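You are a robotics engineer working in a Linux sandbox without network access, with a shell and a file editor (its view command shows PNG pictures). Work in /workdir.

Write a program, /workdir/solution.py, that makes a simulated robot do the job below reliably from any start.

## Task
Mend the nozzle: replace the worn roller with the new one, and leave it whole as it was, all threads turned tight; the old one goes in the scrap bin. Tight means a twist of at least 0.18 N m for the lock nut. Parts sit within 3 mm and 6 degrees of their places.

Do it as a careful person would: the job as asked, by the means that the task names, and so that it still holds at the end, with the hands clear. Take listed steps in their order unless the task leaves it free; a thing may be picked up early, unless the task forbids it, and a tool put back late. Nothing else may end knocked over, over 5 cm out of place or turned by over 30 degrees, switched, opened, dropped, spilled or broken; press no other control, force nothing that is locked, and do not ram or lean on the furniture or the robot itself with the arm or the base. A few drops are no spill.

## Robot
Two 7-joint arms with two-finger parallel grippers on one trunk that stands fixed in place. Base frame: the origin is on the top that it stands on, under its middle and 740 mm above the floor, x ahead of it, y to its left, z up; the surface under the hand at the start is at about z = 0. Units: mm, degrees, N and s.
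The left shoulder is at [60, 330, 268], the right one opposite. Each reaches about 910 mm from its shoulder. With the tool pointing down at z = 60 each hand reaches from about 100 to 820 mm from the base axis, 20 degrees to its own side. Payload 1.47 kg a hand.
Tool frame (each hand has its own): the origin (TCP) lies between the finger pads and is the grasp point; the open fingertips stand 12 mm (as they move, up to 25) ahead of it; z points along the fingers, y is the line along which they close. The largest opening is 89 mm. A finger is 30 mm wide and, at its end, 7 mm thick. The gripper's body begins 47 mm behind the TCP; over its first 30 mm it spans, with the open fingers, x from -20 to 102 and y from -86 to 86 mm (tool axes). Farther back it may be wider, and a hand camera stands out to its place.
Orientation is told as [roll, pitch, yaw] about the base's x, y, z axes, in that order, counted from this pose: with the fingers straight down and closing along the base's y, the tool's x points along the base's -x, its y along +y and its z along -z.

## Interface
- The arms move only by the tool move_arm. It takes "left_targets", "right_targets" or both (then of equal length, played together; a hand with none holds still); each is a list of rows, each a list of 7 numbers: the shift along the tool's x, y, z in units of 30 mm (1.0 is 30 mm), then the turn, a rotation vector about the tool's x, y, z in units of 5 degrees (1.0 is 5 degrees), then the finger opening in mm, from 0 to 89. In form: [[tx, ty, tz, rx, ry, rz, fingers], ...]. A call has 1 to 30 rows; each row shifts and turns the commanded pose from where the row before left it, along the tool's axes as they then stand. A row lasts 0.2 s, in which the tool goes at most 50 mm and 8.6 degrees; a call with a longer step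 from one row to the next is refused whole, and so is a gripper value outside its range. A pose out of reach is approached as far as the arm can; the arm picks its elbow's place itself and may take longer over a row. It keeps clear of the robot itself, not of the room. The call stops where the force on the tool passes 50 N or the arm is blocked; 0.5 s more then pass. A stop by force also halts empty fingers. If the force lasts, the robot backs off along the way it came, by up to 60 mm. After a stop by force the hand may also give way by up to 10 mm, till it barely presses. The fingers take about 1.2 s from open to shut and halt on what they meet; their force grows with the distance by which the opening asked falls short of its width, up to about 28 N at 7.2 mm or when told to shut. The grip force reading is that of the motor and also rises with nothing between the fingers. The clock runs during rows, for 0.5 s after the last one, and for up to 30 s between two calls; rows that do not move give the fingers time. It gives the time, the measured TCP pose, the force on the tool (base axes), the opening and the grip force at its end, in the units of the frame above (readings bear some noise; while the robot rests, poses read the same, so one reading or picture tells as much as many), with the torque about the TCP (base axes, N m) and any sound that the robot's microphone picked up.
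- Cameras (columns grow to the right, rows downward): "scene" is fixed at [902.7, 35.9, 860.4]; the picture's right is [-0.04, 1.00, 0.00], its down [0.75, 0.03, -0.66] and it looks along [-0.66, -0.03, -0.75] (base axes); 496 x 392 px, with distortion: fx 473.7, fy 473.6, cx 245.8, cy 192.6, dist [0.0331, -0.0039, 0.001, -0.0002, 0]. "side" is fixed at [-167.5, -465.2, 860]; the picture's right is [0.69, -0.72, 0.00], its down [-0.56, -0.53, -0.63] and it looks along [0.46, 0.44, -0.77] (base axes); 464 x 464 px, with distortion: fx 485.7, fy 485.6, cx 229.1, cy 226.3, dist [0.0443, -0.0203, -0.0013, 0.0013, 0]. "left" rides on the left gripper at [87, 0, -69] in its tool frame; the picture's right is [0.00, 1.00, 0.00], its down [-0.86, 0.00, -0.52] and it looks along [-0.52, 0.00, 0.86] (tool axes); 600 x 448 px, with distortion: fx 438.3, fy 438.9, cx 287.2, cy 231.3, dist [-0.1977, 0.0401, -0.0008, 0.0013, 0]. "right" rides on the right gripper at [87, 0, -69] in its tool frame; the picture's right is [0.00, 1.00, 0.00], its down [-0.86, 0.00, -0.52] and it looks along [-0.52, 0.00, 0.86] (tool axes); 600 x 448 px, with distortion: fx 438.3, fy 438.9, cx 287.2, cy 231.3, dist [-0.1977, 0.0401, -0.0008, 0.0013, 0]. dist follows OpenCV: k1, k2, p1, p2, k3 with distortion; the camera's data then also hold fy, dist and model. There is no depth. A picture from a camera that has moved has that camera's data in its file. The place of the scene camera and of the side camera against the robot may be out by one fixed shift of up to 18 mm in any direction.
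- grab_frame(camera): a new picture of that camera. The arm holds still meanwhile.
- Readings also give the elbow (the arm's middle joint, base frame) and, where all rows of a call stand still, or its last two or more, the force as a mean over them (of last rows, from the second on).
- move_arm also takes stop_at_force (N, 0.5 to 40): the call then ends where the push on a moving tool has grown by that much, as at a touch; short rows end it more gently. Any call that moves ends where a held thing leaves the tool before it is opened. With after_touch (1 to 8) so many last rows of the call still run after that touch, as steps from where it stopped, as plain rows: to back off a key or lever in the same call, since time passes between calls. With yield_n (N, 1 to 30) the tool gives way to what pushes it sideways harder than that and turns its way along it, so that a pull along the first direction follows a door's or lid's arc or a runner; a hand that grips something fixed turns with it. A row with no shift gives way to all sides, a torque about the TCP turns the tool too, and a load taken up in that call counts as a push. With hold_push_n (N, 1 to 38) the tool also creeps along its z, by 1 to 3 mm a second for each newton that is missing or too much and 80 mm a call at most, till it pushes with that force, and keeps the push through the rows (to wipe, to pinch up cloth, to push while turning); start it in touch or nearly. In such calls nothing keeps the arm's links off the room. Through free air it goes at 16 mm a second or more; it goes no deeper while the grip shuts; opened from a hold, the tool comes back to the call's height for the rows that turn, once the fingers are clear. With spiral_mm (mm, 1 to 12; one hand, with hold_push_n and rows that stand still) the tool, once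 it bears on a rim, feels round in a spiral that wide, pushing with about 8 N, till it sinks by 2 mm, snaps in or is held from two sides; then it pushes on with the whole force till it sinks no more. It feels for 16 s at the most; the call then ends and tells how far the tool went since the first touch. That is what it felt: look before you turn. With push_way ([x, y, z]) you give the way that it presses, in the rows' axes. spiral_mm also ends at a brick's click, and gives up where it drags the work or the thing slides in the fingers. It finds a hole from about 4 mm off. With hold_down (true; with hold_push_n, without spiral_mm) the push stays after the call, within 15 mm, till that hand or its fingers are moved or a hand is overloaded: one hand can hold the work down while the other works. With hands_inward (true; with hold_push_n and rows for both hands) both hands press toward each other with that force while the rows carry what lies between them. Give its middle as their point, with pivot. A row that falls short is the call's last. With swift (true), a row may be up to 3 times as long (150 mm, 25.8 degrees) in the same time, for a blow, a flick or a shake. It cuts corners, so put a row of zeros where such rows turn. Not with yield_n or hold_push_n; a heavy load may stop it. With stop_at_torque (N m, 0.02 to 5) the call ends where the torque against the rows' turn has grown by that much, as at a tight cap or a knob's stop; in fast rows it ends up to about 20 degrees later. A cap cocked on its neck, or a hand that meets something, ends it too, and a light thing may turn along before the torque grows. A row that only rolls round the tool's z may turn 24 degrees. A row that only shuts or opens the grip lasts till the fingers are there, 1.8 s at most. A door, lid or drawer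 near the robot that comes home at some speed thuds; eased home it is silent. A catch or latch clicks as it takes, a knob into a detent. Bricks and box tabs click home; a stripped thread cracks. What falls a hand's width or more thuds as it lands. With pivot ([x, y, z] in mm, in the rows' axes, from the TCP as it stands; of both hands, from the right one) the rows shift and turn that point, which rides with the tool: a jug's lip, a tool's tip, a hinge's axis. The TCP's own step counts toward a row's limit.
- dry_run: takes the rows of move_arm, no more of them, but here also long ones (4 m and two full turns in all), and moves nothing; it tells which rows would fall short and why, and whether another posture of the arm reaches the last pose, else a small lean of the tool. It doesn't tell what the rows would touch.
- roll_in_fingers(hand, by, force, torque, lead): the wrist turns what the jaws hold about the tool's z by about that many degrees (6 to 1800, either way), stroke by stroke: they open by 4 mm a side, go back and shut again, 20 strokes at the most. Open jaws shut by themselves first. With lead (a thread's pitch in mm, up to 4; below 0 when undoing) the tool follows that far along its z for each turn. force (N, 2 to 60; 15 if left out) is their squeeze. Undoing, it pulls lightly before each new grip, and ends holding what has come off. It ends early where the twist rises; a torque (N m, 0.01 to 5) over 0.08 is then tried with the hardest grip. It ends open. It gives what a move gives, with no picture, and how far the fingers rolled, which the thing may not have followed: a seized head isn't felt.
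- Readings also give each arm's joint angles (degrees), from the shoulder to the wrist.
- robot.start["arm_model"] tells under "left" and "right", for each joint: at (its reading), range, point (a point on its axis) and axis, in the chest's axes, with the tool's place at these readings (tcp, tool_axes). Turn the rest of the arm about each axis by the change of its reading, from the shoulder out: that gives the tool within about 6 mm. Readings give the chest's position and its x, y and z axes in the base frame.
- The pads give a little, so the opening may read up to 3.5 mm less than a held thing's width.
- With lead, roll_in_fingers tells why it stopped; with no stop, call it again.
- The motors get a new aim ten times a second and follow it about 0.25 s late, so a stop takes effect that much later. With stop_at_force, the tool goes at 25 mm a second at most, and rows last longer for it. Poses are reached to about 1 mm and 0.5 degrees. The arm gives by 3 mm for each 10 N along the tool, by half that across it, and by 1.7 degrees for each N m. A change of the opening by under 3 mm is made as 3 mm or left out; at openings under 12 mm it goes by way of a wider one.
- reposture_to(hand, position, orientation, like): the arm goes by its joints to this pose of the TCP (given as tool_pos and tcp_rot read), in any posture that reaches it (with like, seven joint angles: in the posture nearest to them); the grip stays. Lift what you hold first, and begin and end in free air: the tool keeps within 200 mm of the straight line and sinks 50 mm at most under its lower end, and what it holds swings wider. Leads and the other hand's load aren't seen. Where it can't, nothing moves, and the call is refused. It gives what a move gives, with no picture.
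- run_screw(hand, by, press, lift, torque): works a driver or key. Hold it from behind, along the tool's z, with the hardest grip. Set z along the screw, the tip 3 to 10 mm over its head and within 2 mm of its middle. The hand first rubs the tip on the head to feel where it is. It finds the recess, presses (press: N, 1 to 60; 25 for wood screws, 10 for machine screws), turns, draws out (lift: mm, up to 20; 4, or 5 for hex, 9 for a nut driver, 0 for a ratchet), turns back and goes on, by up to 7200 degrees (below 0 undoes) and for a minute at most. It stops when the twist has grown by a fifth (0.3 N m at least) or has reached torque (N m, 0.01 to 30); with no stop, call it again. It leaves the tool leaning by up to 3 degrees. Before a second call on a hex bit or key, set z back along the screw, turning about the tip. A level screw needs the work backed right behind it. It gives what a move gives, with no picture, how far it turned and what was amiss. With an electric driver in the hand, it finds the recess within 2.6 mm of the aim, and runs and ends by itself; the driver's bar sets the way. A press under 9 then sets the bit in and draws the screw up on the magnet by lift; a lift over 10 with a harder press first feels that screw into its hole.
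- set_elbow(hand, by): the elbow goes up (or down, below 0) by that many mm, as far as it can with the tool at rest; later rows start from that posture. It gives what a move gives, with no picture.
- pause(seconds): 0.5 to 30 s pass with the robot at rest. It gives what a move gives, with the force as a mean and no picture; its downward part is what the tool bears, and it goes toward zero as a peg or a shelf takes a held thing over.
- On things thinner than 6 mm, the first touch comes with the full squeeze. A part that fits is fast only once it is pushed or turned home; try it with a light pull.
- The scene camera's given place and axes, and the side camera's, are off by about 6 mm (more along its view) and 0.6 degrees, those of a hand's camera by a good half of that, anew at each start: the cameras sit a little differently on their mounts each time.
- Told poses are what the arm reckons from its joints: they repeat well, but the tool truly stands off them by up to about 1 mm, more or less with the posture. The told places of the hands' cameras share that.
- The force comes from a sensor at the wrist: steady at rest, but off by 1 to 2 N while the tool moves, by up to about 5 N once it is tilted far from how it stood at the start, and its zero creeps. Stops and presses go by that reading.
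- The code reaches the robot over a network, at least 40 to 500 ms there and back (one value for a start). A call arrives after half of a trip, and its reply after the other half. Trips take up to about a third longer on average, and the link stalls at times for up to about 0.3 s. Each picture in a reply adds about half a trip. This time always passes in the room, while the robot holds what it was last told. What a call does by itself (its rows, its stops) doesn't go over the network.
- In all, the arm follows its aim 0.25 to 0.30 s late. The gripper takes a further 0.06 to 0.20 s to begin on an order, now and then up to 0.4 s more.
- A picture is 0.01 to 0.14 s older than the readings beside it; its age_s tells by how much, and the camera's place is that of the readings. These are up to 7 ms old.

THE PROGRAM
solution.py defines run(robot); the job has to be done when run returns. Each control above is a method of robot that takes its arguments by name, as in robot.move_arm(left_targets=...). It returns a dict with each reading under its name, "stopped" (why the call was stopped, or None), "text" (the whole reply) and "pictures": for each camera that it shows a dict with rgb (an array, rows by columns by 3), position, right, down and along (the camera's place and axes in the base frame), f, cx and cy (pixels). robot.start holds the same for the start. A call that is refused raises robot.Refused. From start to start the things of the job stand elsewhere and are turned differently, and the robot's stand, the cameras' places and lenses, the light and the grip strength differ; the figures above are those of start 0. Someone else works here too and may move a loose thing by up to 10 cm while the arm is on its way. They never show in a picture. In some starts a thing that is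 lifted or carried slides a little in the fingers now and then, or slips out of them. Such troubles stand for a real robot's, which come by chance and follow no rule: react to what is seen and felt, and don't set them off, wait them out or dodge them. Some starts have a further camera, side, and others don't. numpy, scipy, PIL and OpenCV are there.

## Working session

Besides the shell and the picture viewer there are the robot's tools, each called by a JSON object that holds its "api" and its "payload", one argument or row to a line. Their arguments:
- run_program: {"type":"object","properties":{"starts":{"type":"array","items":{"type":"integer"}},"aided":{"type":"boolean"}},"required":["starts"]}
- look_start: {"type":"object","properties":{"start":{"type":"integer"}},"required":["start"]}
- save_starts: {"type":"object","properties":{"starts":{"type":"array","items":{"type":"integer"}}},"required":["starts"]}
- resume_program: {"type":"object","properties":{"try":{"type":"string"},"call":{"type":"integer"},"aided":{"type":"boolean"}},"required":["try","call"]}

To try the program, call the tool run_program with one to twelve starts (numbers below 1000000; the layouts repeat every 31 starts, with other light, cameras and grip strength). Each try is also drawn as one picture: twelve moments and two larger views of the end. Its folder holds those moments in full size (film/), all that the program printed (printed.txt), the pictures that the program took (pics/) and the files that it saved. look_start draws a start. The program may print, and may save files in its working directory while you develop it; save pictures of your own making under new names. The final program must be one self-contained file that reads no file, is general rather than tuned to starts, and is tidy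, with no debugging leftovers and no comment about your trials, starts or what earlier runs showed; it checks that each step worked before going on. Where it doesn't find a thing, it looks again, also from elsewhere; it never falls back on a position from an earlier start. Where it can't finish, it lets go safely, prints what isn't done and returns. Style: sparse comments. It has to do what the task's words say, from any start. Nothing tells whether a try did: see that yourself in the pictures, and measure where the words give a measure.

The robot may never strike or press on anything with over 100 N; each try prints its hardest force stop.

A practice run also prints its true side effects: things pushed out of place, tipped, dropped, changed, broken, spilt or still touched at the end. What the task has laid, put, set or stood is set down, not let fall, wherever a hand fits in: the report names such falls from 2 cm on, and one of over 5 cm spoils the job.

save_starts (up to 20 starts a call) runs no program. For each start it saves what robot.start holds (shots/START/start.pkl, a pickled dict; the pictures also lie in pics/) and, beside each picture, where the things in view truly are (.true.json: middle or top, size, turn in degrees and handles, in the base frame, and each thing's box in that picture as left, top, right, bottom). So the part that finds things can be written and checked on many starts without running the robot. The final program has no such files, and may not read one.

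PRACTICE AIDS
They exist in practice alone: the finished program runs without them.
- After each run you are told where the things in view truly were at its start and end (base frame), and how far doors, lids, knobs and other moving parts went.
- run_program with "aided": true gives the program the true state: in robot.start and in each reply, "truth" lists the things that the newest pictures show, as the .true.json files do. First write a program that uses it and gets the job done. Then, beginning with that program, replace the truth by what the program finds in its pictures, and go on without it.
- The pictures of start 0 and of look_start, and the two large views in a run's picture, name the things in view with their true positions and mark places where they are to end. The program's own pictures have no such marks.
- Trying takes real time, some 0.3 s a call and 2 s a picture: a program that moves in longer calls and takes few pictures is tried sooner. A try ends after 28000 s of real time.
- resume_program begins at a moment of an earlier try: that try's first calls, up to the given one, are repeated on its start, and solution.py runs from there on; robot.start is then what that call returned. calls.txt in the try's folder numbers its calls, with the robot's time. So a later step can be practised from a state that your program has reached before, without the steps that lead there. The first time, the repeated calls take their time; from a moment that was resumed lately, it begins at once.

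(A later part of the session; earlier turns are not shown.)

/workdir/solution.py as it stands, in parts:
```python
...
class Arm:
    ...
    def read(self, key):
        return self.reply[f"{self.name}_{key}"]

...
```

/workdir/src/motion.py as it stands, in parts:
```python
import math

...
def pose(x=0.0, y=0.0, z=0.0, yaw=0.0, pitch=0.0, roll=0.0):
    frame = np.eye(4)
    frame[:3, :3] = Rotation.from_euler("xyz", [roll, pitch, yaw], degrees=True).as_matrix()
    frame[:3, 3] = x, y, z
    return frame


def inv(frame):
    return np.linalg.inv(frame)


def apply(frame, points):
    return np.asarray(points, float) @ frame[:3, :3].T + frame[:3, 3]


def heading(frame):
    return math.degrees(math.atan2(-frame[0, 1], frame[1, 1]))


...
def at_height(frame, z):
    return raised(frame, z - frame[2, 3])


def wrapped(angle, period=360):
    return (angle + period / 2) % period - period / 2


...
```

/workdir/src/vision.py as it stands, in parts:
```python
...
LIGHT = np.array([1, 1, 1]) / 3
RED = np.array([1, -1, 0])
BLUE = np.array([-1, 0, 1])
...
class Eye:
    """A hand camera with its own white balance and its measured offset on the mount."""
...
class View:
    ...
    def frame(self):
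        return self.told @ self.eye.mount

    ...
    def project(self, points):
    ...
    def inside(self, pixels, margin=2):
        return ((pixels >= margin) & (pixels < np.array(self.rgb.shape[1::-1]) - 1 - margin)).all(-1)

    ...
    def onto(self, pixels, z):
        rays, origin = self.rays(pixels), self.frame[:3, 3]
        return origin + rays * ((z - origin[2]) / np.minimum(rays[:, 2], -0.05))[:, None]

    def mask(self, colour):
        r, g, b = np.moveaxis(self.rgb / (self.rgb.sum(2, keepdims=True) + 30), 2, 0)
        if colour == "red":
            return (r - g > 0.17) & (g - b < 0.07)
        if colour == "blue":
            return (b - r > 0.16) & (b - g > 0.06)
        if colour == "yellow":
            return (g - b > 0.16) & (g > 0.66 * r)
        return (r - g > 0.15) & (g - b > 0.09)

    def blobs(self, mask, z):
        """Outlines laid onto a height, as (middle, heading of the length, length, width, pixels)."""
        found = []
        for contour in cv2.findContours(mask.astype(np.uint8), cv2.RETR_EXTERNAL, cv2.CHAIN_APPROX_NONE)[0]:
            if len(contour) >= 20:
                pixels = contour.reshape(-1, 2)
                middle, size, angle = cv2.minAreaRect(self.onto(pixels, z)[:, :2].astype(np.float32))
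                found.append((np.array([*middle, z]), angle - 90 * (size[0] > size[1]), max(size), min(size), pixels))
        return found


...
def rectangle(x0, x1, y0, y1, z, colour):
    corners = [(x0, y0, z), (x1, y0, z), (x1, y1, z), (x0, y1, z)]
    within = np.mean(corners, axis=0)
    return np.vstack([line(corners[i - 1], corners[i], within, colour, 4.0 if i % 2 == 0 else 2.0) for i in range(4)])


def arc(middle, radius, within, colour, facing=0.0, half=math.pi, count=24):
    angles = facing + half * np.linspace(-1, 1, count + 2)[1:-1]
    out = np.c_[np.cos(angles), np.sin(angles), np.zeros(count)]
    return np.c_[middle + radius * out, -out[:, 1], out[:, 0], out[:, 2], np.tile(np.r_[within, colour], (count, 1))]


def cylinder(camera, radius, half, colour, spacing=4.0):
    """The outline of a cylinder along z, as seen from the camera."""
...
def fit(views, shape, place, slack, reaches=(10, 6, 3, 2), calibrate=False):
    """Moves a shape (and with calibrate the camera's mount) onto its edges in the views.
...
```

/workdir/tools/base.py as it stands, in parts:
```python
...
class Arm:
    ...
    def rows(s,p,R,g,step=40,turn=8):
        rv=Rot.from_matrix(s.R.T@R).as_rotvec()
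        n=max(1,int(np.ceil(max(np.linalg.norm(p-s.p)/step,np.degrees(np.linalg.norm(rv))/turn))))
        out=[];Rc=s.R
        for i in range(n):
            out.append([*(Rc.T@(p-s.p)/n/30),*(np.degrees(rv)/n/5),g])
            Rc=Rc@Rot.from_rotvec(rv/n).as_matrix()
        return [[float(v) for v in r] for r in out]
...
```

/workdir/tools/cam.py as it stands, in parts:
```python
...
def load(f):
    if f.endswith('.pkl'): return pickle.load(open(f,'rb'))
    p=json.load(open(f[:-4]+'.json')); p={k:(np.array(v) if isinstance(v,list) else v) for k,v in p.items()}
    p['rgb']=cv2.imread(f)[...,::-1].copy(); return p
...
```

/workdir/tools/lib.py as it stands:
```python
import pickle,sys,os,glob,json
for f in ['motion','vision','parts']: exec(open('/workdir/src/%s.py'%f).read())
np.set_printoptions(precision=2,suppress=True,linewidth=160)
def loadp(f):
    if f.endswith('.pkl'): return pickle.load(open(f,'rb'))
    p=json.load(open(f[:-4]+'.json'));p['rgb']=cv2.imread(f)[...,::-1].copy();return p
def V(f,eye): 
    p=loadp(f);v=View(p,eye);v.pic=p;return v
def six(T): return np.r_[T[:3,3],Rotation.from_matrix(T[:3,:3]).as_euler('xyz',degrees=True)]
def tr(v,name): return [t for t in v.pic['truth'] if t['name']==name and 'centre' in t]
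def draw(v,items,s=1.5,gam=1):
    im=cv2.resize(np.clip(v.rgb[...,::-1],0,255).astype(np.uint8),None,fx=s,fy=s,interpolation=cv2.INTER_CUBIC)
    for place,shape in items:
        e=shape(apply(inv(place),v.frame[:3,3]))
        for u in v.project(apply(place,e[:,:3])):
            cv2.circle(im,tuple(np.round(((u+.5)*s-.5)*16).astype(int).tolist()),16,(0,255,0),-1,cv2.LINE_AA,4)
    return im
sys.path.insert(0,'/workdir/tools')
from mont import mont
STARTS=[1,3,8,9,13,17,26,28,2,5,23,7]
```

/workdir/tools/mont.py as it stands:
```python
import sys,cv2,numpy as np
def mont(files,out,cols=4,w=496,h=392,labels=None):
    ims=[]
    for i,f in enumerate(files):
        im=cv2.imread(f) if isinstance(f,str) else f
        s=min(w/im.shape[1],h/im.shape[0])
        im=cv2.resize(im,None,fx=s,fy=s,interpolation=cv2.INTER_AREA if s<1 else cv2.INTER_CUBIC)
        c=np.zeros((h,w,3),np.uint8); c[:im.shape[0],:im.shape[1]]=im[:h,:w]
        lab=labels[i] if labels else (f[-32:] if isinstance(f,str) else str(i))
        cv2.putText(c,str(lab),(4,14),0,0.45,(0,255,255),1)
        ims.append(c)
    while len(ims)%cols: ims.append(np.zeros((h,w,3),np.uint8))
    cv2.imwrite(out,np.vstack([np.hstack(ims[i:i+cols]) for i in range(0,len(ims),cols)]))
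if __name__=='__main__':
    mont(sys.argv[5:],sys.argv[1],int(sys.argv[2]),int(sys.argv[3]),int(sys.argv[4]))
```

View /workdir/view/a.png

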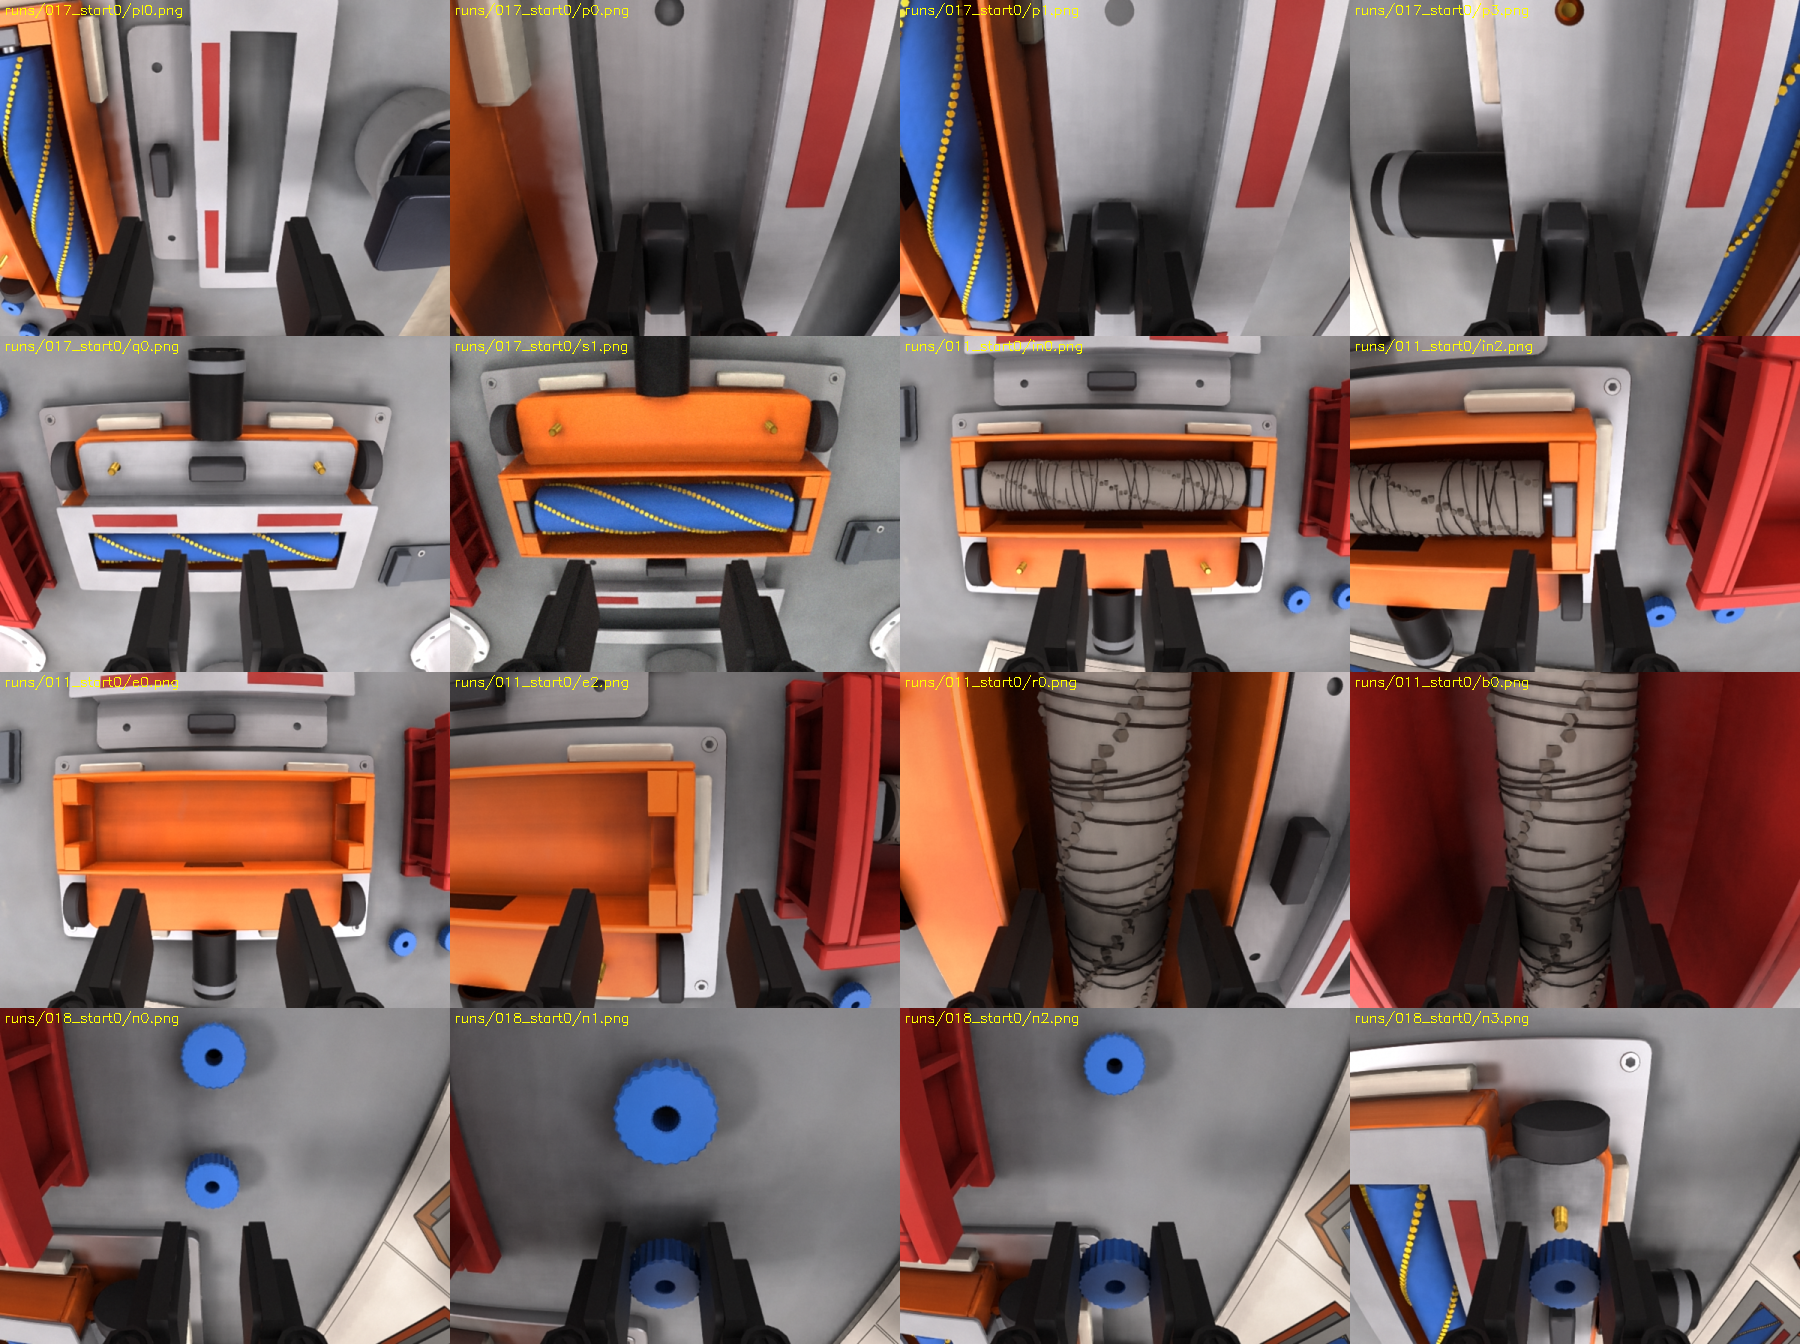

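```bash
cd /workdir; for r in 018 011; do cat runs/${r}_start0/solution.py | sed -n '/^def run/,$p' | cut -c1-260; done; tail -22 runs/018_start0/printed.txt | cut -c1-170; ls runs/019_start1/pics | head -8; cat runs/019_start1/pics/$(ls runs/019_start1/pics | grep json | head -1); python3 - <<'E'
exec(open('/workdir/tools/lib.py').read())
for s in STARTS:
    o=[]
    for n in ['sv-330','ro0','ro1']:
        p=loadp(f'runs/019_start{s}/{n}.pkl');o+=[(t['centre'],t['yaw']) for t in p['truth'] if t['name']=='new roller' and 'centre' in t]
    print(s,o)
E
```

```text
def run(robot):
    L=Arm(robot,'left')
    grip=pose(-5,0,0)@DOWN
    def at(x,y,z,yaw): return pose(x,y,z,yaw)@grip
    L.move(raised(L.aim,40));look(L,[401,205,10],170,yaw=270,name='n0')
    L.move(at(401,205,70,270),opening=40);L.move(at(401,205,32,270),stop_at_force=5);L.fingers(0);show(L,'grip');snap(L,'n1')
    L.move(at(401,205,95,270),step=15);snap(L,'n2');L.move(at(354,96,95,270),step=15);snap(L,'n3')
    L.move(at(354,96,72,270),stop_at_force=3,step=3);show(L,'touch');truth(robot,['lock nut'],'left')
    L.play([[0]*7]*10,hold_push_n=6,spiral_mm=4);show(L,'spiral');extra(L);truth(robot,['lock nut','turbo nozzle'],'left');snap(L,'n4')
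    c=(L.tool@inv(grip))[:3,3];print(c)
    for k in range(16):
        st=L.play([[0,0,.5/8,0,0,22.5,0]]*8,pivot=[-5,0,0],stop_at_torque=.1);show(L,'stroke%d'%k)
        if k in (0,1,2,11): truth(robot,['lock nut'],'left')
        if st: break
        L.fingers(31);L.move(raised(L.aim,11))
        L.play([[0,0,0,0,0,-22.5,31]]*8,pivot=[-5,0,0]);L.move(at(c[0],c[1],73.5,270));L.fingers(0)
    truth(robot,['lock nut'],'left')
    for k in range(14):
        if L.read('tcp_rot')[2]%360<100:
            L.fingers(31);L.move(raised(L.aim,11));L.move(at(c[0],c[1],84,270));L.move(at(c[0],c[1],73.5,270));L.fingers(0);show(L,'regrip')
        L.play([[0,0,0,0,0,3,0]]*2+[[0]*7]*2,pivot=[-5,0,0]);show(L,'+6');
        if k%3==2: extra(L);truth(robot,['lock nut'],'left')
def run(robot):
    L=Arm(robot,'left');Rr=Arm(robot,'right')
    L.go(L.p+[0,0,1.5]);L.go(g=0,hold=2);L.go(g=18,hold=2)
    L.go(L.p+[0,0,-9],stop_at_force=4);L.snap('tab0')
    L.go(g=0,hold=2);L.go(L.p+[0,0,6],step=2,hold=2);L.snap('tab1a');L.go(L.p+[0,0,24],step=5,hold=2);L.snap('tab1');truth(robot,['sole plate','turbo nozzle'])
    L.go(L.p+[0,0,20]);L.go([200,20,L.p[2]]);L.go([200,20,55]);L.go([200,20,15],stop_at_force=4);truth(robot,['sole plate']);L.snap('tab2')
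    L.go(g=19,hold=3);L.snap('tab3');L.go(L.p+[0,0,60]);truth(robot,['sole plate'])
    Arm.quiet=True
    L.look([160,20,10],260,yaw=90,name='plate0')
    L.look([300,20,45],260,yaw=0,pitch=20,name='in0')
    L.look([284,130,45],170,yaw=90,pitch=0,name='in1')
    L.look([284,130,45],170,yaw=0,pitch=0,name='in2')
    L.look([284,-90,45],170,yaw=0,pitch=0,name='in3')
    Arm.quiet=False
    L.go([284,20,120],ori(90),g=46);L.go([284,20,48],stop_at_force=5);L.snap('r0');L.go(g=0,hold=2)
    L.go(L.p+[0,0,8],step=2,hold=2);L.go(L.p+[0,0,50],step=5,hold=2);L.snap('r1');truth(robot,['worn roller','turbo nozzle'])
    L.go(L.p+[0,0,50]);L.go([265,345,L.p[2]]);L.go([265,345,70],stop_at_force=8);L.go([265,345,30],stop_at_force=4);L.snap('b0');L.go(g=46,hold=2);L.go(L.p+[0,0,100]);truth(robot,['worn roller','scrap bin'])
    Arm.quiet=True
    L.go([284,130,170]);
    L.look([284,130,35],170,yaw=90,pitch=0,name='e1')
    L.look([300,20,45],260,yaw=0,pitch=25,name='e0')
    L.look([284,130,35],170,yaw=0,pitch=20,name='e2')
    L.look([284,-90,35],170,yaw=0,pitch=20,name='e3')
    L.look([284,-90,35],170,yaw=-90,pitch=0,name='e4')
    truth lock nut [353.0, 97.0, 46.0] 77.0 0 [37.0, 55.0]
    truth lock nut [401.0, 264.0, 9.0] 90.0 0 [0.0, 18.0]
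+6 l 502.5 | c 354.1 100.9 74 | p 354.1 100.5 74.1 | r 0 0 -113.5 | F 0.67 -2.3 -0.06 | T -0.08 0 0.27 | w 25.5 | 
+6 l 503.9 | c 354.6 100.8 73.9 | p 354.8 101.3 73.8 | r 0.1 0 -119.4 | F 1.89 -0.01 -0.06 | T 0.02 -0.05 0.28 | w 25.8 | 
+6 l 505.4 | c 355.1 100.6 73.9 | p 355.2 100.8 73.8 | r 0.1 0 -125.8 | F 0.4 1.02 0.29 | T -0.03 -0.06 0.2 | w 25.8 | 
   >> []
    truth lock nut [352.0, 96.0, 46.0] 70.0 0 [37.0, 55.0]
    truth lock nut [401.0, 264.0, 9.0] 90.0 0 [0.0, 18.0]
+6 l 507.1 | c 355.6 100.4 74 | p 355.9 100.7 74.1 | r 0.2 0.1 -131.9 | F 1.38 0 -0.1 | T -0.07 0 0.17 | w 25.5 | 
+6 l 508.6 | c 355.9 100 74 | p 355.7 99.9 74 | r 0 -0.1 -137.8 | F -0.21 -0.46 0.41 | T -0.05 -0.07 0.12 | w 25.2 | 
+6 l 510.1 | c 356.3 99.7 73.9 | p 356.5 100 73.7 | r 0.1 -0.1 -143.5 | F 1.22 -0.24 0.18 | T -0.24 -0.1 0.25 | w 25.2 | 
   >> []
    truth lock nut [352.0, 96.0, 46.0] 70.0 0 [37.0, 55.0]
    truth lock nut [401.0, 264.0, 9.0] 90.0 0 [0.0, 18.0]
+6 l 511.8 | c 356.5 99.3 73.9 | p 356.1 99.4 73.9 | r 0 -0.1 -149.6 | F -0.44 -0.83 -0.17 | T -0.09 -0.09 0.26 | w 25.5 | 
+6 l 513.2 | c 356.7 98.9 73.9 | p 356.6 99 73.9 | r 0.1 0 -155.8 | F 0.05 0.15 0.07 | T -0.04 -0.06 0.22 | w 25.8 | 
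+6 l 514.7 | c 356.9 98.4 73.8 | p 356.9 98.5 73.7 | r 0.2 0 -161.8 | F 0.56 -0.76 -0.12 | T -0.1 -0.09 0.19 | w 25.8 | 
   >> []
    truth lock nut [352.0, 97.0, 46.0] 68.0 0 [37.0, 55.0]
    truth lock nut [401.0, 264.0, 9.0] 90.0 0 [0.0, 18.0]
+6 l 516.4 | c 357.1 97.8 73.9 | p 357.4 97.6 74 | r -0.2 0.2 -168 | F 0.08 -0.31 0.05 | T -0.01 -0.06 0.02 | w 25.5 | 
+6 l 517.8 | c 357.2 97.3 73.9 | p 357.4 97.2 74 | r 0 0.1 -173.4 | F 1.67 -1.45 -0.17 | T 0.07 -0.15 0.23 | w 25.2 | 
000_left.json
000_left.png
000_right.json
000_right.png
000_scene.json
000_scene.png
000_side.json
000_side.png
{"position": [273.3, 154.2, 388.9], "right": [-0.0002, 1.0, 0.0015], "down": [0.8565, -0.0006, 0.5161], "along": [0.5161, 0.0014, -0.8565], "f": 438.3, "cx": 287.2, "cy": 231.3, "fy": 438.9, "dist": [-0.1977, 0.0401, -0.0008, 0.0013, 0], "model": "radial", "age_s": 0.04}1 [([264.0, -239.0, 23.0], 167.0), ([264.0, -239.0, 23.0], 167.0), ([264.0, -239.0, 23.0], 167.0)]
3 [([146.0, -141.0, 20.0], -101.0), ([146.0, -141.0, 20.0], -101.0), ([146.0, -141.0, 20.0], -101.0)]
8 [([226.0, -470.0, 24.0], 162.0), ([226.0, -470.0, 24.0], 162.0), ([226.0, -470.0, 24.0], 162.0)]
9 [([297.0, -286.0, 21.0], 102.0), ([297.0, -286.0, 21.0], 102.0), ([297.0, -286.0, 21.0], 102.0)]
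13 [([350.0, -388.0, 21.0], -72.0), ([350.0, -388.0, 21.0], -72.0), ([350.0, -388.0, 21.0], -72.0)]
17 [([437.0, -265.0, 20.0], 97.0), ([437.0, -265.0, 20.0], 97.0), ([437.0, -265.0, 20.0], 97.0)]
26 [([278.0, -144.0, 20.0], 177.0), ([278.0, -144.0, 20.0], 177.0), ([278.0, -144.0, 20.0], 177.0)]
28 [([276.0, -304.0, 23.0], 34.0), ([276.0, -304.0, 23.0], 34.0), ([276.0, -304.0, 23.0], 34.0)]
2 [([171.0, -498.0, 23.0], -141.0), ([171.0, -498.0, 23.0], -141.0), ([171.0, -498.0, 23.0], -141.0)]
5 [([154.0, -172.0, 23.0], -36.0), ([154.0, -172.0, 23.0], -36.0), ([154.0, -172.0, 23.0], -36.0)]
23 [([284.0, -301.0, 23.0], 142.0), ([284.0, -301.0, 23.0], 142.0), ([284.0, -301.0, 23.0], 142.0)]
7 [([252.0, -168.0, 24.0], 38.0), ([252.0, -168.0, 24.0], 38.0), ([252.0, -168.0, 24.0], 38.0)]
```

```bash
cd /workdir; cat > /tmp/t1.py <<'E'
exec(open('/workdir/tools/lib.py').read())
ims=[];lab=[]
for s in STARTS:
    eyes={'l':Eye(),'r':Eye()}
    V(f'runs/019_start{s}/sv330.pkl',eyes['l']);V(f'runs/019_start{s}/sv-330.pkl',eyes['r'])
    for n,e in (('sv0','l'),('ro0','r')):
        v=V(f'runs/019_start{s}/{n}.pkl',eyes[e])
        im=np.clip(v.rgb.mean(2),0,255)[...,None].repeat(3,2).astype(np.uint8)
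        for c,col in (('orange',(0,140,255)),('red',(0,0,255)),('blue',(255,0,0)),('yellow',(0,255,255))):
            im[v.mask(c)]=col
        ims.append(im);lab.append(f'{s} {n}')
mont(ims,'view/a.png',6,330,246,lab)
E
python3 /tmp/t1.py
```

```text
(no output)
```

View /workdir/view/a.png

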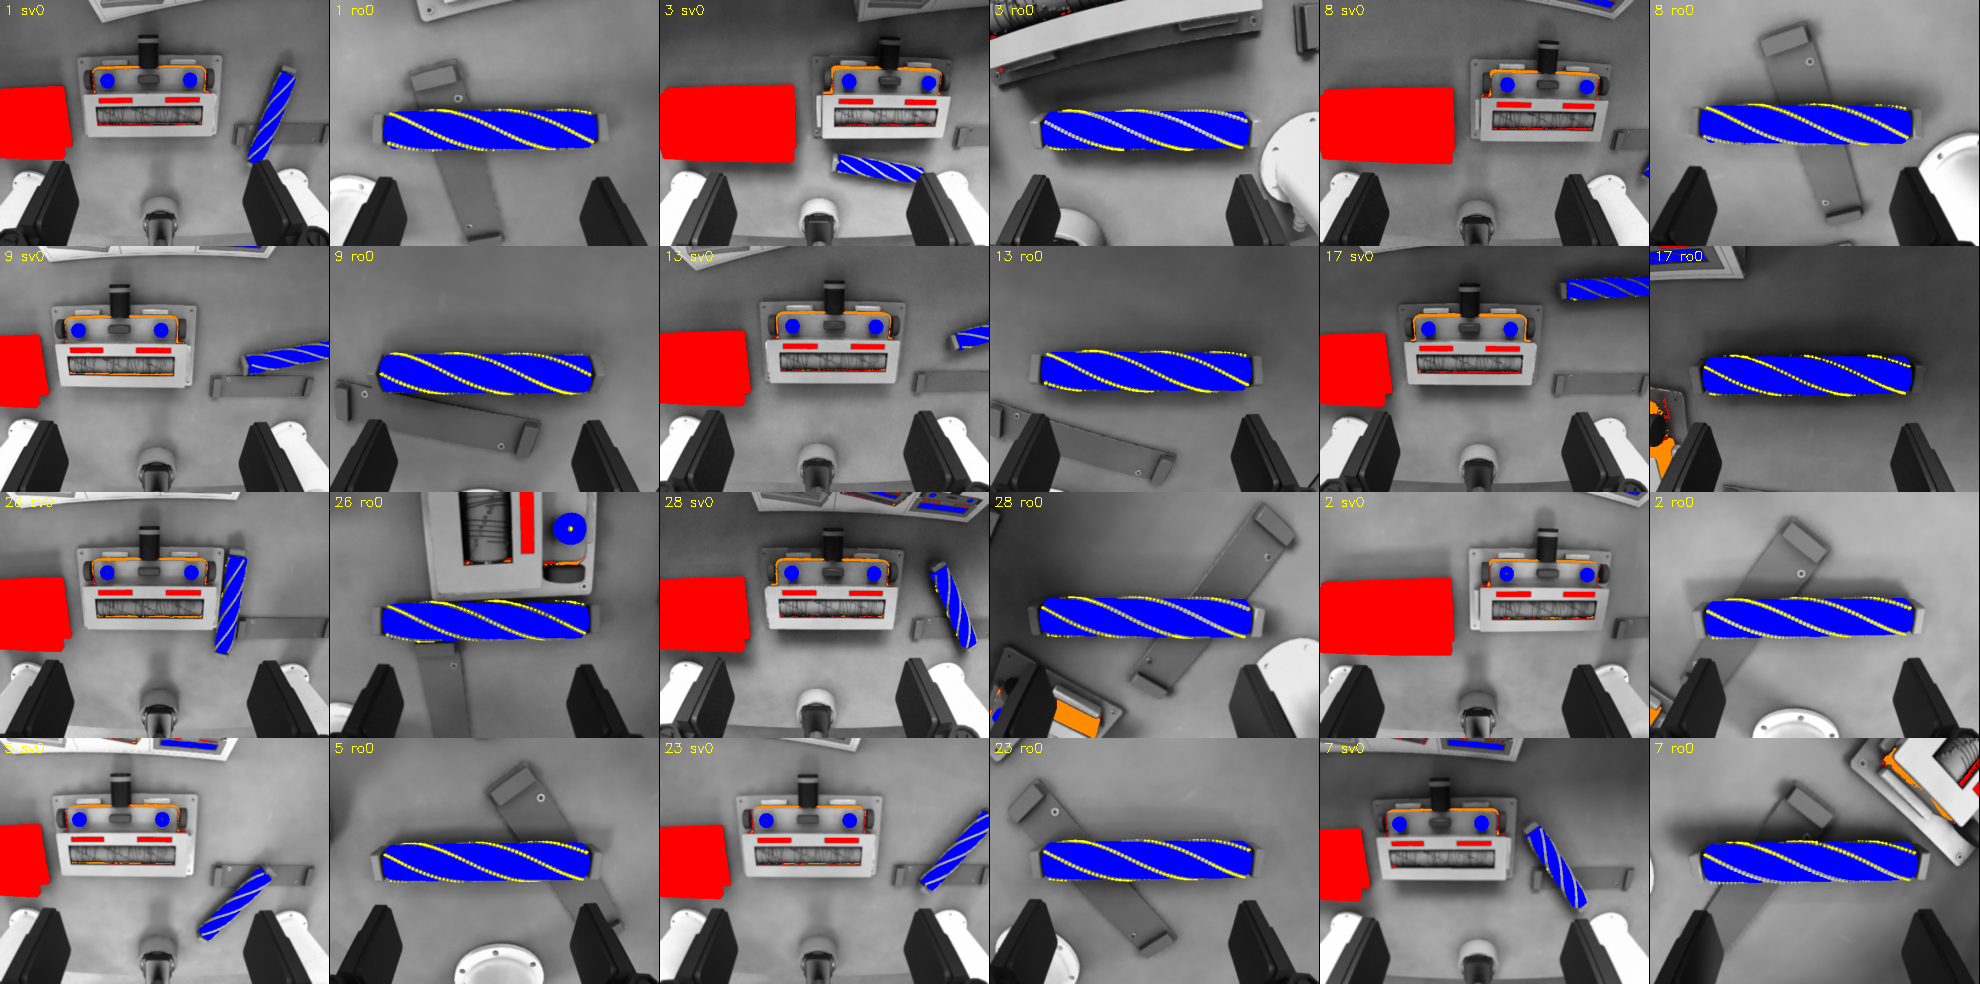

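```bash
cd /workdir; python3 - <<'E'
s=open('src/vision.py').read()
s=s.replace('''        if colour == "red":
            return (r - g > 0.17) & (g - b < 0.07)
        if colour == "blue":
            return (b - r > 0.16) & (b - g > 0.06)
        if colour == "yellow":
            return (g - b > 0.16) & (g > 0.66 * r)
        return (r - g > 0.15) & (g - b > 0.09)
''','''        if colour == "red":
            return (r - g > 0.17) & (g - b < 0.07)
        if colour == "blue":
            return (b - r > 0.16) & (b - g > 0.06)
        return (r - g > 0.15) & (g - b > 0.09)
''')
s=s.replace('''def arc(middle''','''def brinks(camera, x0, x1, y0, y1, z, colour, hollow=False):
    """Those sides of a top's or a hole's outline that hide their own wall from the camera."""
    edges = rectangle(x0, x1, y0, y1, z, colour)
    outward = np.cross(edges[:, 3:6], [0, 0, -1 if hollow else 1])
    return edges[((camera - edges[:, :3]) * outward).sum(1) < 0.15 * (camera[2] - z)]


def arc(middle''')
s=s.replace('''    def blobs(self, mask, z):
        """Outlines laid onto a height, as (middle, heading of the length, length, width, pixels)."""
        found = []
        for contour in cv2.findContours(mask.astype(np.uint8), cv2.RETR_EXTERNAL, cv2.CHAIN_APPROX_NONE)[0]:
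            if len(contour) >= 20:
                pixels = contour.reshape(-1, 2)
                middle, size, angle = cv2.minAreaRect(self.onto(pixels, z)[:, :2].astype(np.float32))
                found.append((np.array([*middle, z]), angle - 90 * (size[0] > size[1]), max(size), min(size), pixels))
        return found
''','''    def blobs(self, mask, z, bridge=1):
        """Outlines laid onto a height, as (place with y along the length, length, width)."""
        mask = cv2.morphologyEx(mask.astype(np.uint8), cv2.MORPH_CLOSE, np.ones((bridge, bridge), np.uint8))
        found = []
        for contour in cv2.findContours(mask, cv2.RETR_EXTERNAL, cv2.CHAIN_APPROX_NONE)[0]:
            if len(contour) >= 20:
                middle, size, angle = cv2.minAreaRect(self.onto(contour, z)[:, :2].astype(np.float32))
                found.append((pose(*middle, z, angle - 90 * (size[0] > size[1])), max(size), min(size)))
        return found

    def nearer(self, place, share):
        """The place slid along its line of sight to that share of its distance."""
        return pose(*(share - 1) * (place[:3, 3] - self.frame[:3, 3])) @ place
''')
open('src/vision.py','w').write(s)
E
cat > src/parts.py <<'E'


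# ---------------------------------------------------------------- the parts
# Nozzle and plate share a frame: origin on the table under the tab, x toward the neck, y along the roller.

STUD_Y, STUD_TOP, DECK_Z, SHELF_Z, RIM_Z, PLATE_Z = 76.0, 49.5, 34.0, 37.0, 52.0, 55.0
NUT_RADIUS, NUT_HALF = 12.5, 8.8
SEAT = pose(-68.0, 0, 36.0)
DRUM_RADIUS, DRUM_HALF, ROLLER_HALF, TUFT_RADIUS, TUFT_TWIST = 19.0, 99.5, 115.5, 21.3, 1.385
BIN_X, BIN_Y, BIN_Z, BIN_FLOOR = 70.0, 145.0, 70.0, 8.0
ALONG_Y = pose(roll=-90)
FLAT, FREE = (4, 4, 0.01, 0.01, 0.01, 3), (8, 8, 8, 6, 6, 6)

STRIPS = np.vstack([rectangle(-41.9, -31, y, y + 65, PLATE_Z + 0.3, RED) for y in (-95.1, 30.1)])
HOLES = np.vstack([arc((0, y, SHELF_Z), 3.8, (0, y, SHELF_Z), -LIGHT) for y in (-STUD_Y, STUD_Y)])


def plate_shape(camera):
    return np.vstack([STRIPS, brinks(camera, -87.9, -48.2, -102, 102, PLATE_Z, -LIGHT, hollow=True)])


def held_plate_shape(camera):
    return np.vstack([STRIPS, HOLES])


def shell_shape(camera):
    edges = brinks(camera, -106.5, -29.7, -124, 124, RIM_Z, -BLUE)
    return edges[edges[:, 0] < -30]


def stud_shape(camera):
    return cylinder(camera, 2.9, (STUD_TOP - SHELF_Z) / 2, -BLUE, 1.5)


def bin_shape(camera):
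    return brinks(camera, -BIN_X, BIN_X, -BIN_Y, BIN_Y, BIN_Z, RED)


def nut_shape(camera):
    edges = [cylinder(camera, NUT_RADIUS, NUT_HALF, BLUE, 3.0)]
    if abs(camera[2]) > 0.35 * np.linalg.norm(camera):
        face = np.array([0, 0, math.copysign(NUT_HALF, camera[2])])
        edges.append(arc(face, 3.1, face, -BLUE))
    return np.vstack(edges)


def drum_shape(camera):
    edges = cylinder(apply(inv(ALONG_Y), camera), DRUM_RADIUS, DRUM_HALF, BLUE)
    edges[:, :9] = apply(ALONG_Y, edges[:, :9].reshape(-1, 3)).reshape(-1, 9)
    return edges


def best_fit(view, shape, guesses, slack, least):
    place, score = max((fit([view], shape, guess, slack) for guess in guesses), key=lambda f: f[1], default=(None, 0))
    return [place] if score > least else []


def find_plate(view):
    strips = [place for place, length, width in view.blobs(view.mask("red"), 40) if 50 < length < 80 and width < 18]
    guesses = []
    for one, other in itertools.permutations(strips, 2):
        x, y, _ = other[:3, 3] - one[:3, 3]
        if 105 < math.hypot(x, y) < 145:
            middle = pose(*(one[:3, 3] + other[:3, 3]) / 2, math.degrees(math.atan2(-x, y)))
            guesses.append(view.nearer(middle, 125.2 / math.hypot(x, y)) @ pose(36.5, 0, -PLATE_Z))
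    return best_fit(view, plate_shape, guesses, FREE, 0.6)


def find_bin(view):
    guesses = [at_height(place, 0) for place, length, width in view.blobs(view.mask("red"), BIN_Z, 5)
               if length > 1.8 * BIN_Y and width > 1.7 * BIN_X]
    return best_fit(view, bin_shape, guesses, (10, 10, 0.01, 0.01, 0.01, 5), 0.5)


def find_nuts(view):
    nuts = []
    for place, length, width in view.blobs(view.mask("blue"), 30):
        if 14 < width < 36 and length < 45 and place[0, 3] < TABLE_X[1]:
            guesses = [place @ turn for turn in (pose(), ALONG_Y, pose(pitch=90))]
            nuts += best_fit(view, nut_shape, guesses, (5, 5, 20, 4, 4, 1), 0.55)
    return nuts


def find_new_roller(view):
    guesses = [place for place, length, width in view.blobs(view.mask("blue"), 30, 11)
               if 165 < length < 250 and 25 < width < 60 and place[0, 3] < TABLE_X[1]]
    return best_fit(view, drum_shape, guesses, (8, 8, 15, 6, 0.01, 6), 0.5)


def find_worn_roller(view):
    """Known by the hair wound round it: many thin dark lines on a dull ground."""
    light = view.rgb.mean(2)
    ground = cv2.morphologyEx(light, cv2.MORPH_CLOSE, np.ones((7, 7), np.uint8))
    dull = np.ptp(view.rgb, axis=2) < 0.3 * ground
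    hair = (light < 0.8 * ground) & dull & (ground > 40)
    thick = cv2.GaussianBlur(hair.astype(np.float32), (0, 0), 5) > 0.07
    return [place for place, length, width in view.blobs(thick & dull, 30, 15) if 150 < length < 260 and 25 < width < 70]


def squared(view, roller):
    """The roller's place turned about its axis to be square to its end blocks, going by its four tuft rows."""
    around, along = np.meshgrid(np.radians(np.arange(-180, 180, 3.0)), np.arange(-90, 90, 1.0))
    around, along = around.ravel(), along.ravel()
    normals = np.c_[np.sin(around), 0 * along, np.cos(around)]
    points = TUFT_RADIUS * normals + np.outer(along, [0, 1, 0])
    sight = apply(inv(roller), view.frame[:3, 3]) - points
    pixels = view.project(apply(roller, points))
    seen = view.inside(pixels) & ((sight * normals).sum(1) > 0.6 * np.linalg.norm(sight, axis=1))
    r, g, b = view.rgb[tuple(pixels[seen].round().astype(int).T[::-1])].T
    weights = np.clip((r + g) / 2 - b + 20, 0, None) * (g > 50)
    phase = weights @ np.exp(4j * (around - np.radians(TUFT_TWIST * along))[seen])
    return roller @ pose(pitch=np.angle(phase, deg=True) / 4)


# ---------------------------------------------------------------- room on the table

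TABLE_X, TABLE_Y, CELL = (68, 460), (-560, 560), 4
CELLS = np.mgrid[TABLE_X[0]:TABLE_X[1]:CELL, TABLE_Y[0]:TABLE_Y[1]:CELL, 0:1].reshape(3, -1).T
CELL_ROWS = len(range(*TABLE_X, CELL))


def bare_table(view):
    """For each cell, whether it is seen as part of a wide, plain, grey area."""
    rgb = cv2.GaussianBlur(view.rgb, (0, 0), 1.0) + 20
    light = np.log(rgb.mean(2))
    plain = (np.hypot(*np.gradient(light)) < 0.022) & (np.ptp(rgb, axis=2) < 0.25 * rgb.mean(2)) & (light > 3.9)
    _, labels, stats, _ = cv2.connectedComponentsWithStats(
        cv2.morphologyEx(plain.astype(np.uint8), cv2.MORPH_OPEN, np.ones((7, 7), np.uint8)), connectivity=4)
    wide = (stats[:, cv2.CC_STAT_AREA] > 0.06 * plain.size)[labels] & (labels > 0)
    pixels = view.project(CELLS)
    bare = view.inside(pixels)
    bare[bare] = wide[tuple(pixels[bare].round().astype(int).T[::-1])]
    return bare
E
sed -i 's/^import math$/import itertools\nimport math/; /least_squares/d' src/motion.py
cat > /tmp/t2.py <<'E'
exec(open('/workdir/tools/lib.py').read())
cal=pickle.load(open('/tmp/cal.pkl','rb'))
ims=[];lab=[]
def err(p,t,off=(0,0,0)): 
    return '%5.1f %5.1f %5.1f y%5.1f'%(*(apply(p,off)-t['centre']),wrapped(heading(p)-90-t['yaw'],180))
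for s in STARTS:
    eyes={'l':Eye(),'r':Eye()}
    for e in eyes: eyes[e].mount,eyes[e].gain=cal[s,e][:2]
    g=lambda n,e:V(f'runs/019_start{s}/{n}.pkl',eyes[e])
    o=f'{s:2d}'
    v=g('sv0','l');o+=' | plate '+' '.join(err(p,tr(v,'sole plate')[0],(-46,0,44.5)) for p in find_plate(v))
    o+=' | nuts '+' '.join('%.0f,%.0f,%.0f/%.0f'%(*p[:3,3],math.degrees(math.acos(abs(p[2,2])))) for p in find_nuts(v))
    o+=' | worn '+' '.join(err(p,tr(v,'worn roller')[0]) for p in find_worn_roller(v))
    v=g('sv330','l');o+=' | bin '+' '.join(err(p,tr(v,'scrap bin')[0],(0,0,35)) for p in find_bin(v))
    v=g('bin','l');o+=' ; '+' '.join(err(p,tr(v,'scrap bin')[0],(0,0,35)) for p in find_bin(v))
    print(o);o='  '
    for n,e in (('sv-330','r'),('ro0','r')):
        v=g(n,e)
        for p in find_new_roller(v):
            q=squared(v,p);o+=' | new '+err(p,tr(v,'new roller')[0])+' roll %.1f'%six(inv(p)@q)[4]
    v=g('ro1','r');p,sc=fit([v],drum_shape,p,(4,4,3,2,.01,3));o+=' | hover '+err(p,tr(v,'new roller')[0])+' %.2f roll %.1f'%(sc,six(inv(p)@squared(v,p))[4])
    print(o)
    b=bare_table(g('sv0','l'))|bare_table(g('sv330','l'))|bare_table(g('sv-330','r'))
    ims.append((b.reshape(CELL_ROWS,-1)[::-1,::-1,None].repeat(3,2)*200).astype(np.uint8));lab.append(s)
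mont(ims,'view/a.png',3,570,204,lab)
E
python3 /tmp/t2.py
```

```text
 1 | plate  -0.3   0.0  -1.1 y  0.5 | nuts 347,100,30/2 349,-58,30/2 | worn -264.6 289.7  -6.0 y 58.7 -234.8 -327.7  -6.0 y-64.7  -9.2   1.2  -6.0 y  0.6 | bin   1.0  -0.3  -0.0 y  0.6 ;  -0.6  -0.1  -0.0 y  0.6
   | new  -5.4   1.8  -6.9 y -0.4 roll 34.8 | new  -0.6  -0.7  -0.1 y -0.2 roll 30.3 | hover  -1.0  -0.8  -0.0 y -0.3 0.76 roll 31.0
 3 | plate   3.3  -0.2   0.3 y  0.1 | nuts 352,-216,27/1 352,-56,31/2 | worn  | bin   4.4   0.9  -0.0 y  0.2 ;   1.9  -0.7  -0.0 y  0.2
   | new  -0.4  -1.2  -0.4 y  1.9 roll 1.7 | new   0.1  -0.2  -0.9 y  0.5 roll 1.7 | hover   0.1  -0.2  -0.9 y  0.3 0.78 roll -0.4
 8 | plate  -0.3  -0.7  -0.5 y -0.1 | nuts 348,-215,28/1 348,-57,30/2 | worn -346.3 -202.4  -6.0 y-52.0 215.9 -30.8  -6.0 y -5.9 | bin   1.2  -0.3  -0.0 y -0.0 ;   0.5  -1.0  -0.0 y  0.1
   | new  -2.9  -0.8  -6.4 y -1.2 roll -30.8 | new   0.7   0.3   0.0 y -0.8 roll -29.4 | hover  -0.1   0.5  -0.4 y -0.7 0.76 roll -28.5
 9 | plate  -0.8  -0.0  -0.5 y  0.0 | nuts 348,-6,32/2 348,152,29/1 | worn -316.7 -399.9  -6.0 y-58.5 -317.7 283.9  -6.0 y 56.3  -8.7   4.9  -6.0 y  0.0 | bin   0.8   0.1  -0.0 y -0.0 ;  -0.2   0.3  -0.0 y -0.0
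   | new  -0.7  -0.1  -1.8 y -0.7 roll -25.8 | new  -0.3   0.4  -0.9 y -0.4 roll -25.3 | hover   0.3   0.4  -0.6 y -0.5 0.79 roll -24.2
13 | plate  -0.8  -0.4  -0.7 y  0.2 | nuts 348,-111,30/2 347,48,29/2 | worn  -9.0  -2.5  -6.0 y  0.3 | bin   0.2  -0.1  -0.0 y  0.2 ;  -0.2  -0.4  -0.0 y  0.2
   | new  -0.7   0.4  -0.7 y -0.5 roll 30.3 | new  -0.7  -1.1  -0.6 y -0.6 roll 29.8 | hover  -0.8  -1.4  -0.3 y -0.5 0.76 roll 29.5
17 | plate  -0.5   0.2  -0.2 y -0.0 | nuts 348,-58,30/2 348,100,29/2 | worn  -9.4   1.4  -6.0 y  0.2 | bin   1.6   0.5  -0.0 y  0.1 ;   0.7   1.3  -0.0 y -0.1
   | new  -2.6   0.3  -0.7 y  1.3 roll 0.2 | new  -0.3  -0.3   0.1 y  1.4 roll 1.5 | hover   0.4   0.7  -0.0 y  1.2 0.78 roll -0.5
26 | plate   0.0   0.3  -0.8 y  0.1 | nuts 348,100,30/2 349,-58,31/2 | worn -29.5 -238.6  -6.0 y 21.8  -8.3   1.8  -6.0 y  0.2 | bin   1.4   0.2  -0.0 y  0.2 ;   0.5   1.0  -0.0 y  0.0
   | new  -3.9   3.4  -3.7 y -0.3 roll 31.4 | new   0.8  -0.1   0.5 y -0.0 roll 26.4 | hover   0.0  -1.4  -0.8 y  0.1 0.65 roll 27.4
28 | plate   0.7  -0.4  -0.9 y  0.0 | nuts 349,-111,30/2 349,48,30/2 | worn  -7.1  -2.6  -6.0 y  0.3 203.0 -143.2  -6.0 y  4.9 | bin   2.7  -0.6  -0.0 y -0.0 ;   0.6  -0.9  -0.0 y  0.0
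   | new  -1.0   1.2  -3.0 y -0.9 roll 2.4 | new  -0.8   0.4  -0.9 y -0.3 roll 1.8 | hover  -0.9   0.2  -0.6 y -0.4 0.78 roll 0.5
 2 | plate   1.6  -1.6  -0.8 y  0.3 | nuts 350,-217,28/1 350,-57,31/2 | worn  | bin   2.7  -0.8  -0.0 y  0.2 ;   0.5  -1.0  -0.0 y  0.3
   | new   4.3   3.9  -6.1 y  0.5 roll 12.8 | new   0.7   0.6  -0.8 y  0.8 roll -0.5 | hover   1.2   0.8  -0.8 y  0.3 0.76 roll 1.0
 5 | plate  -0.5   1.3  -0.4 y -0.3 | nuts 347,-5,31/2 348,153,30/1 | worn -124.4 -226.4  -6.0 y 54.1  -6.9   6.6  -6.0 y  0.1 | bin   0.9   1.3  -0.0 y -0.2 ;   0.0   1.4  -0.0 y -0.2
   | new  -7.2   5.7  -3.6 y  0.9 roll 10.8 | new   0.4  -0.2  -1.2 y  0.4 roll -1.1 | hover   1.2   0.1  -1.2 y  0.4 0.76 roll -2.1
23 | plate  -0.7   0.0  -1.4 y -0.1 | nuts 348,-59,30/2 348,100,30/2 | worn -321.4 311.4  -6.0 y 58.7 -287.3 -352.0  -6.0 y-56.8  -7.2   1.5  -6.0 y  0.7 | bin   1.0   0.5  -0.0 y -0.1 ;   0.3   0.2  -0.0 y -0.1
   | new  -2.0   1.4  -5.0 y -0.2 roll 0.5 | new  -0.7   0.2  -0.9 y  0.2 roll 2.1 | hover  -0.6   0.4  -0.8 y -0.2 0.77 roll 2.9
 7 | plate  -0.4   1.0  -1.4 y  0.3 | nuts 348,153,29/1 350,-5,35/2 | worn  -8.6   6.0  -6.0 y  0.2 | bin   0.9   0.7  -0.0 y  0.5 ;   0.1   1.2  -0.0 y  0.4
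   | new   0.3   0.3   0.2 y -0.1 roll 2.6 | new  -0.2   0.5  -0.3 y  0.2 roll 1.7 | hover  -0.7   0.3  -0.7 y -0.1 0.77 roll 0.7
```

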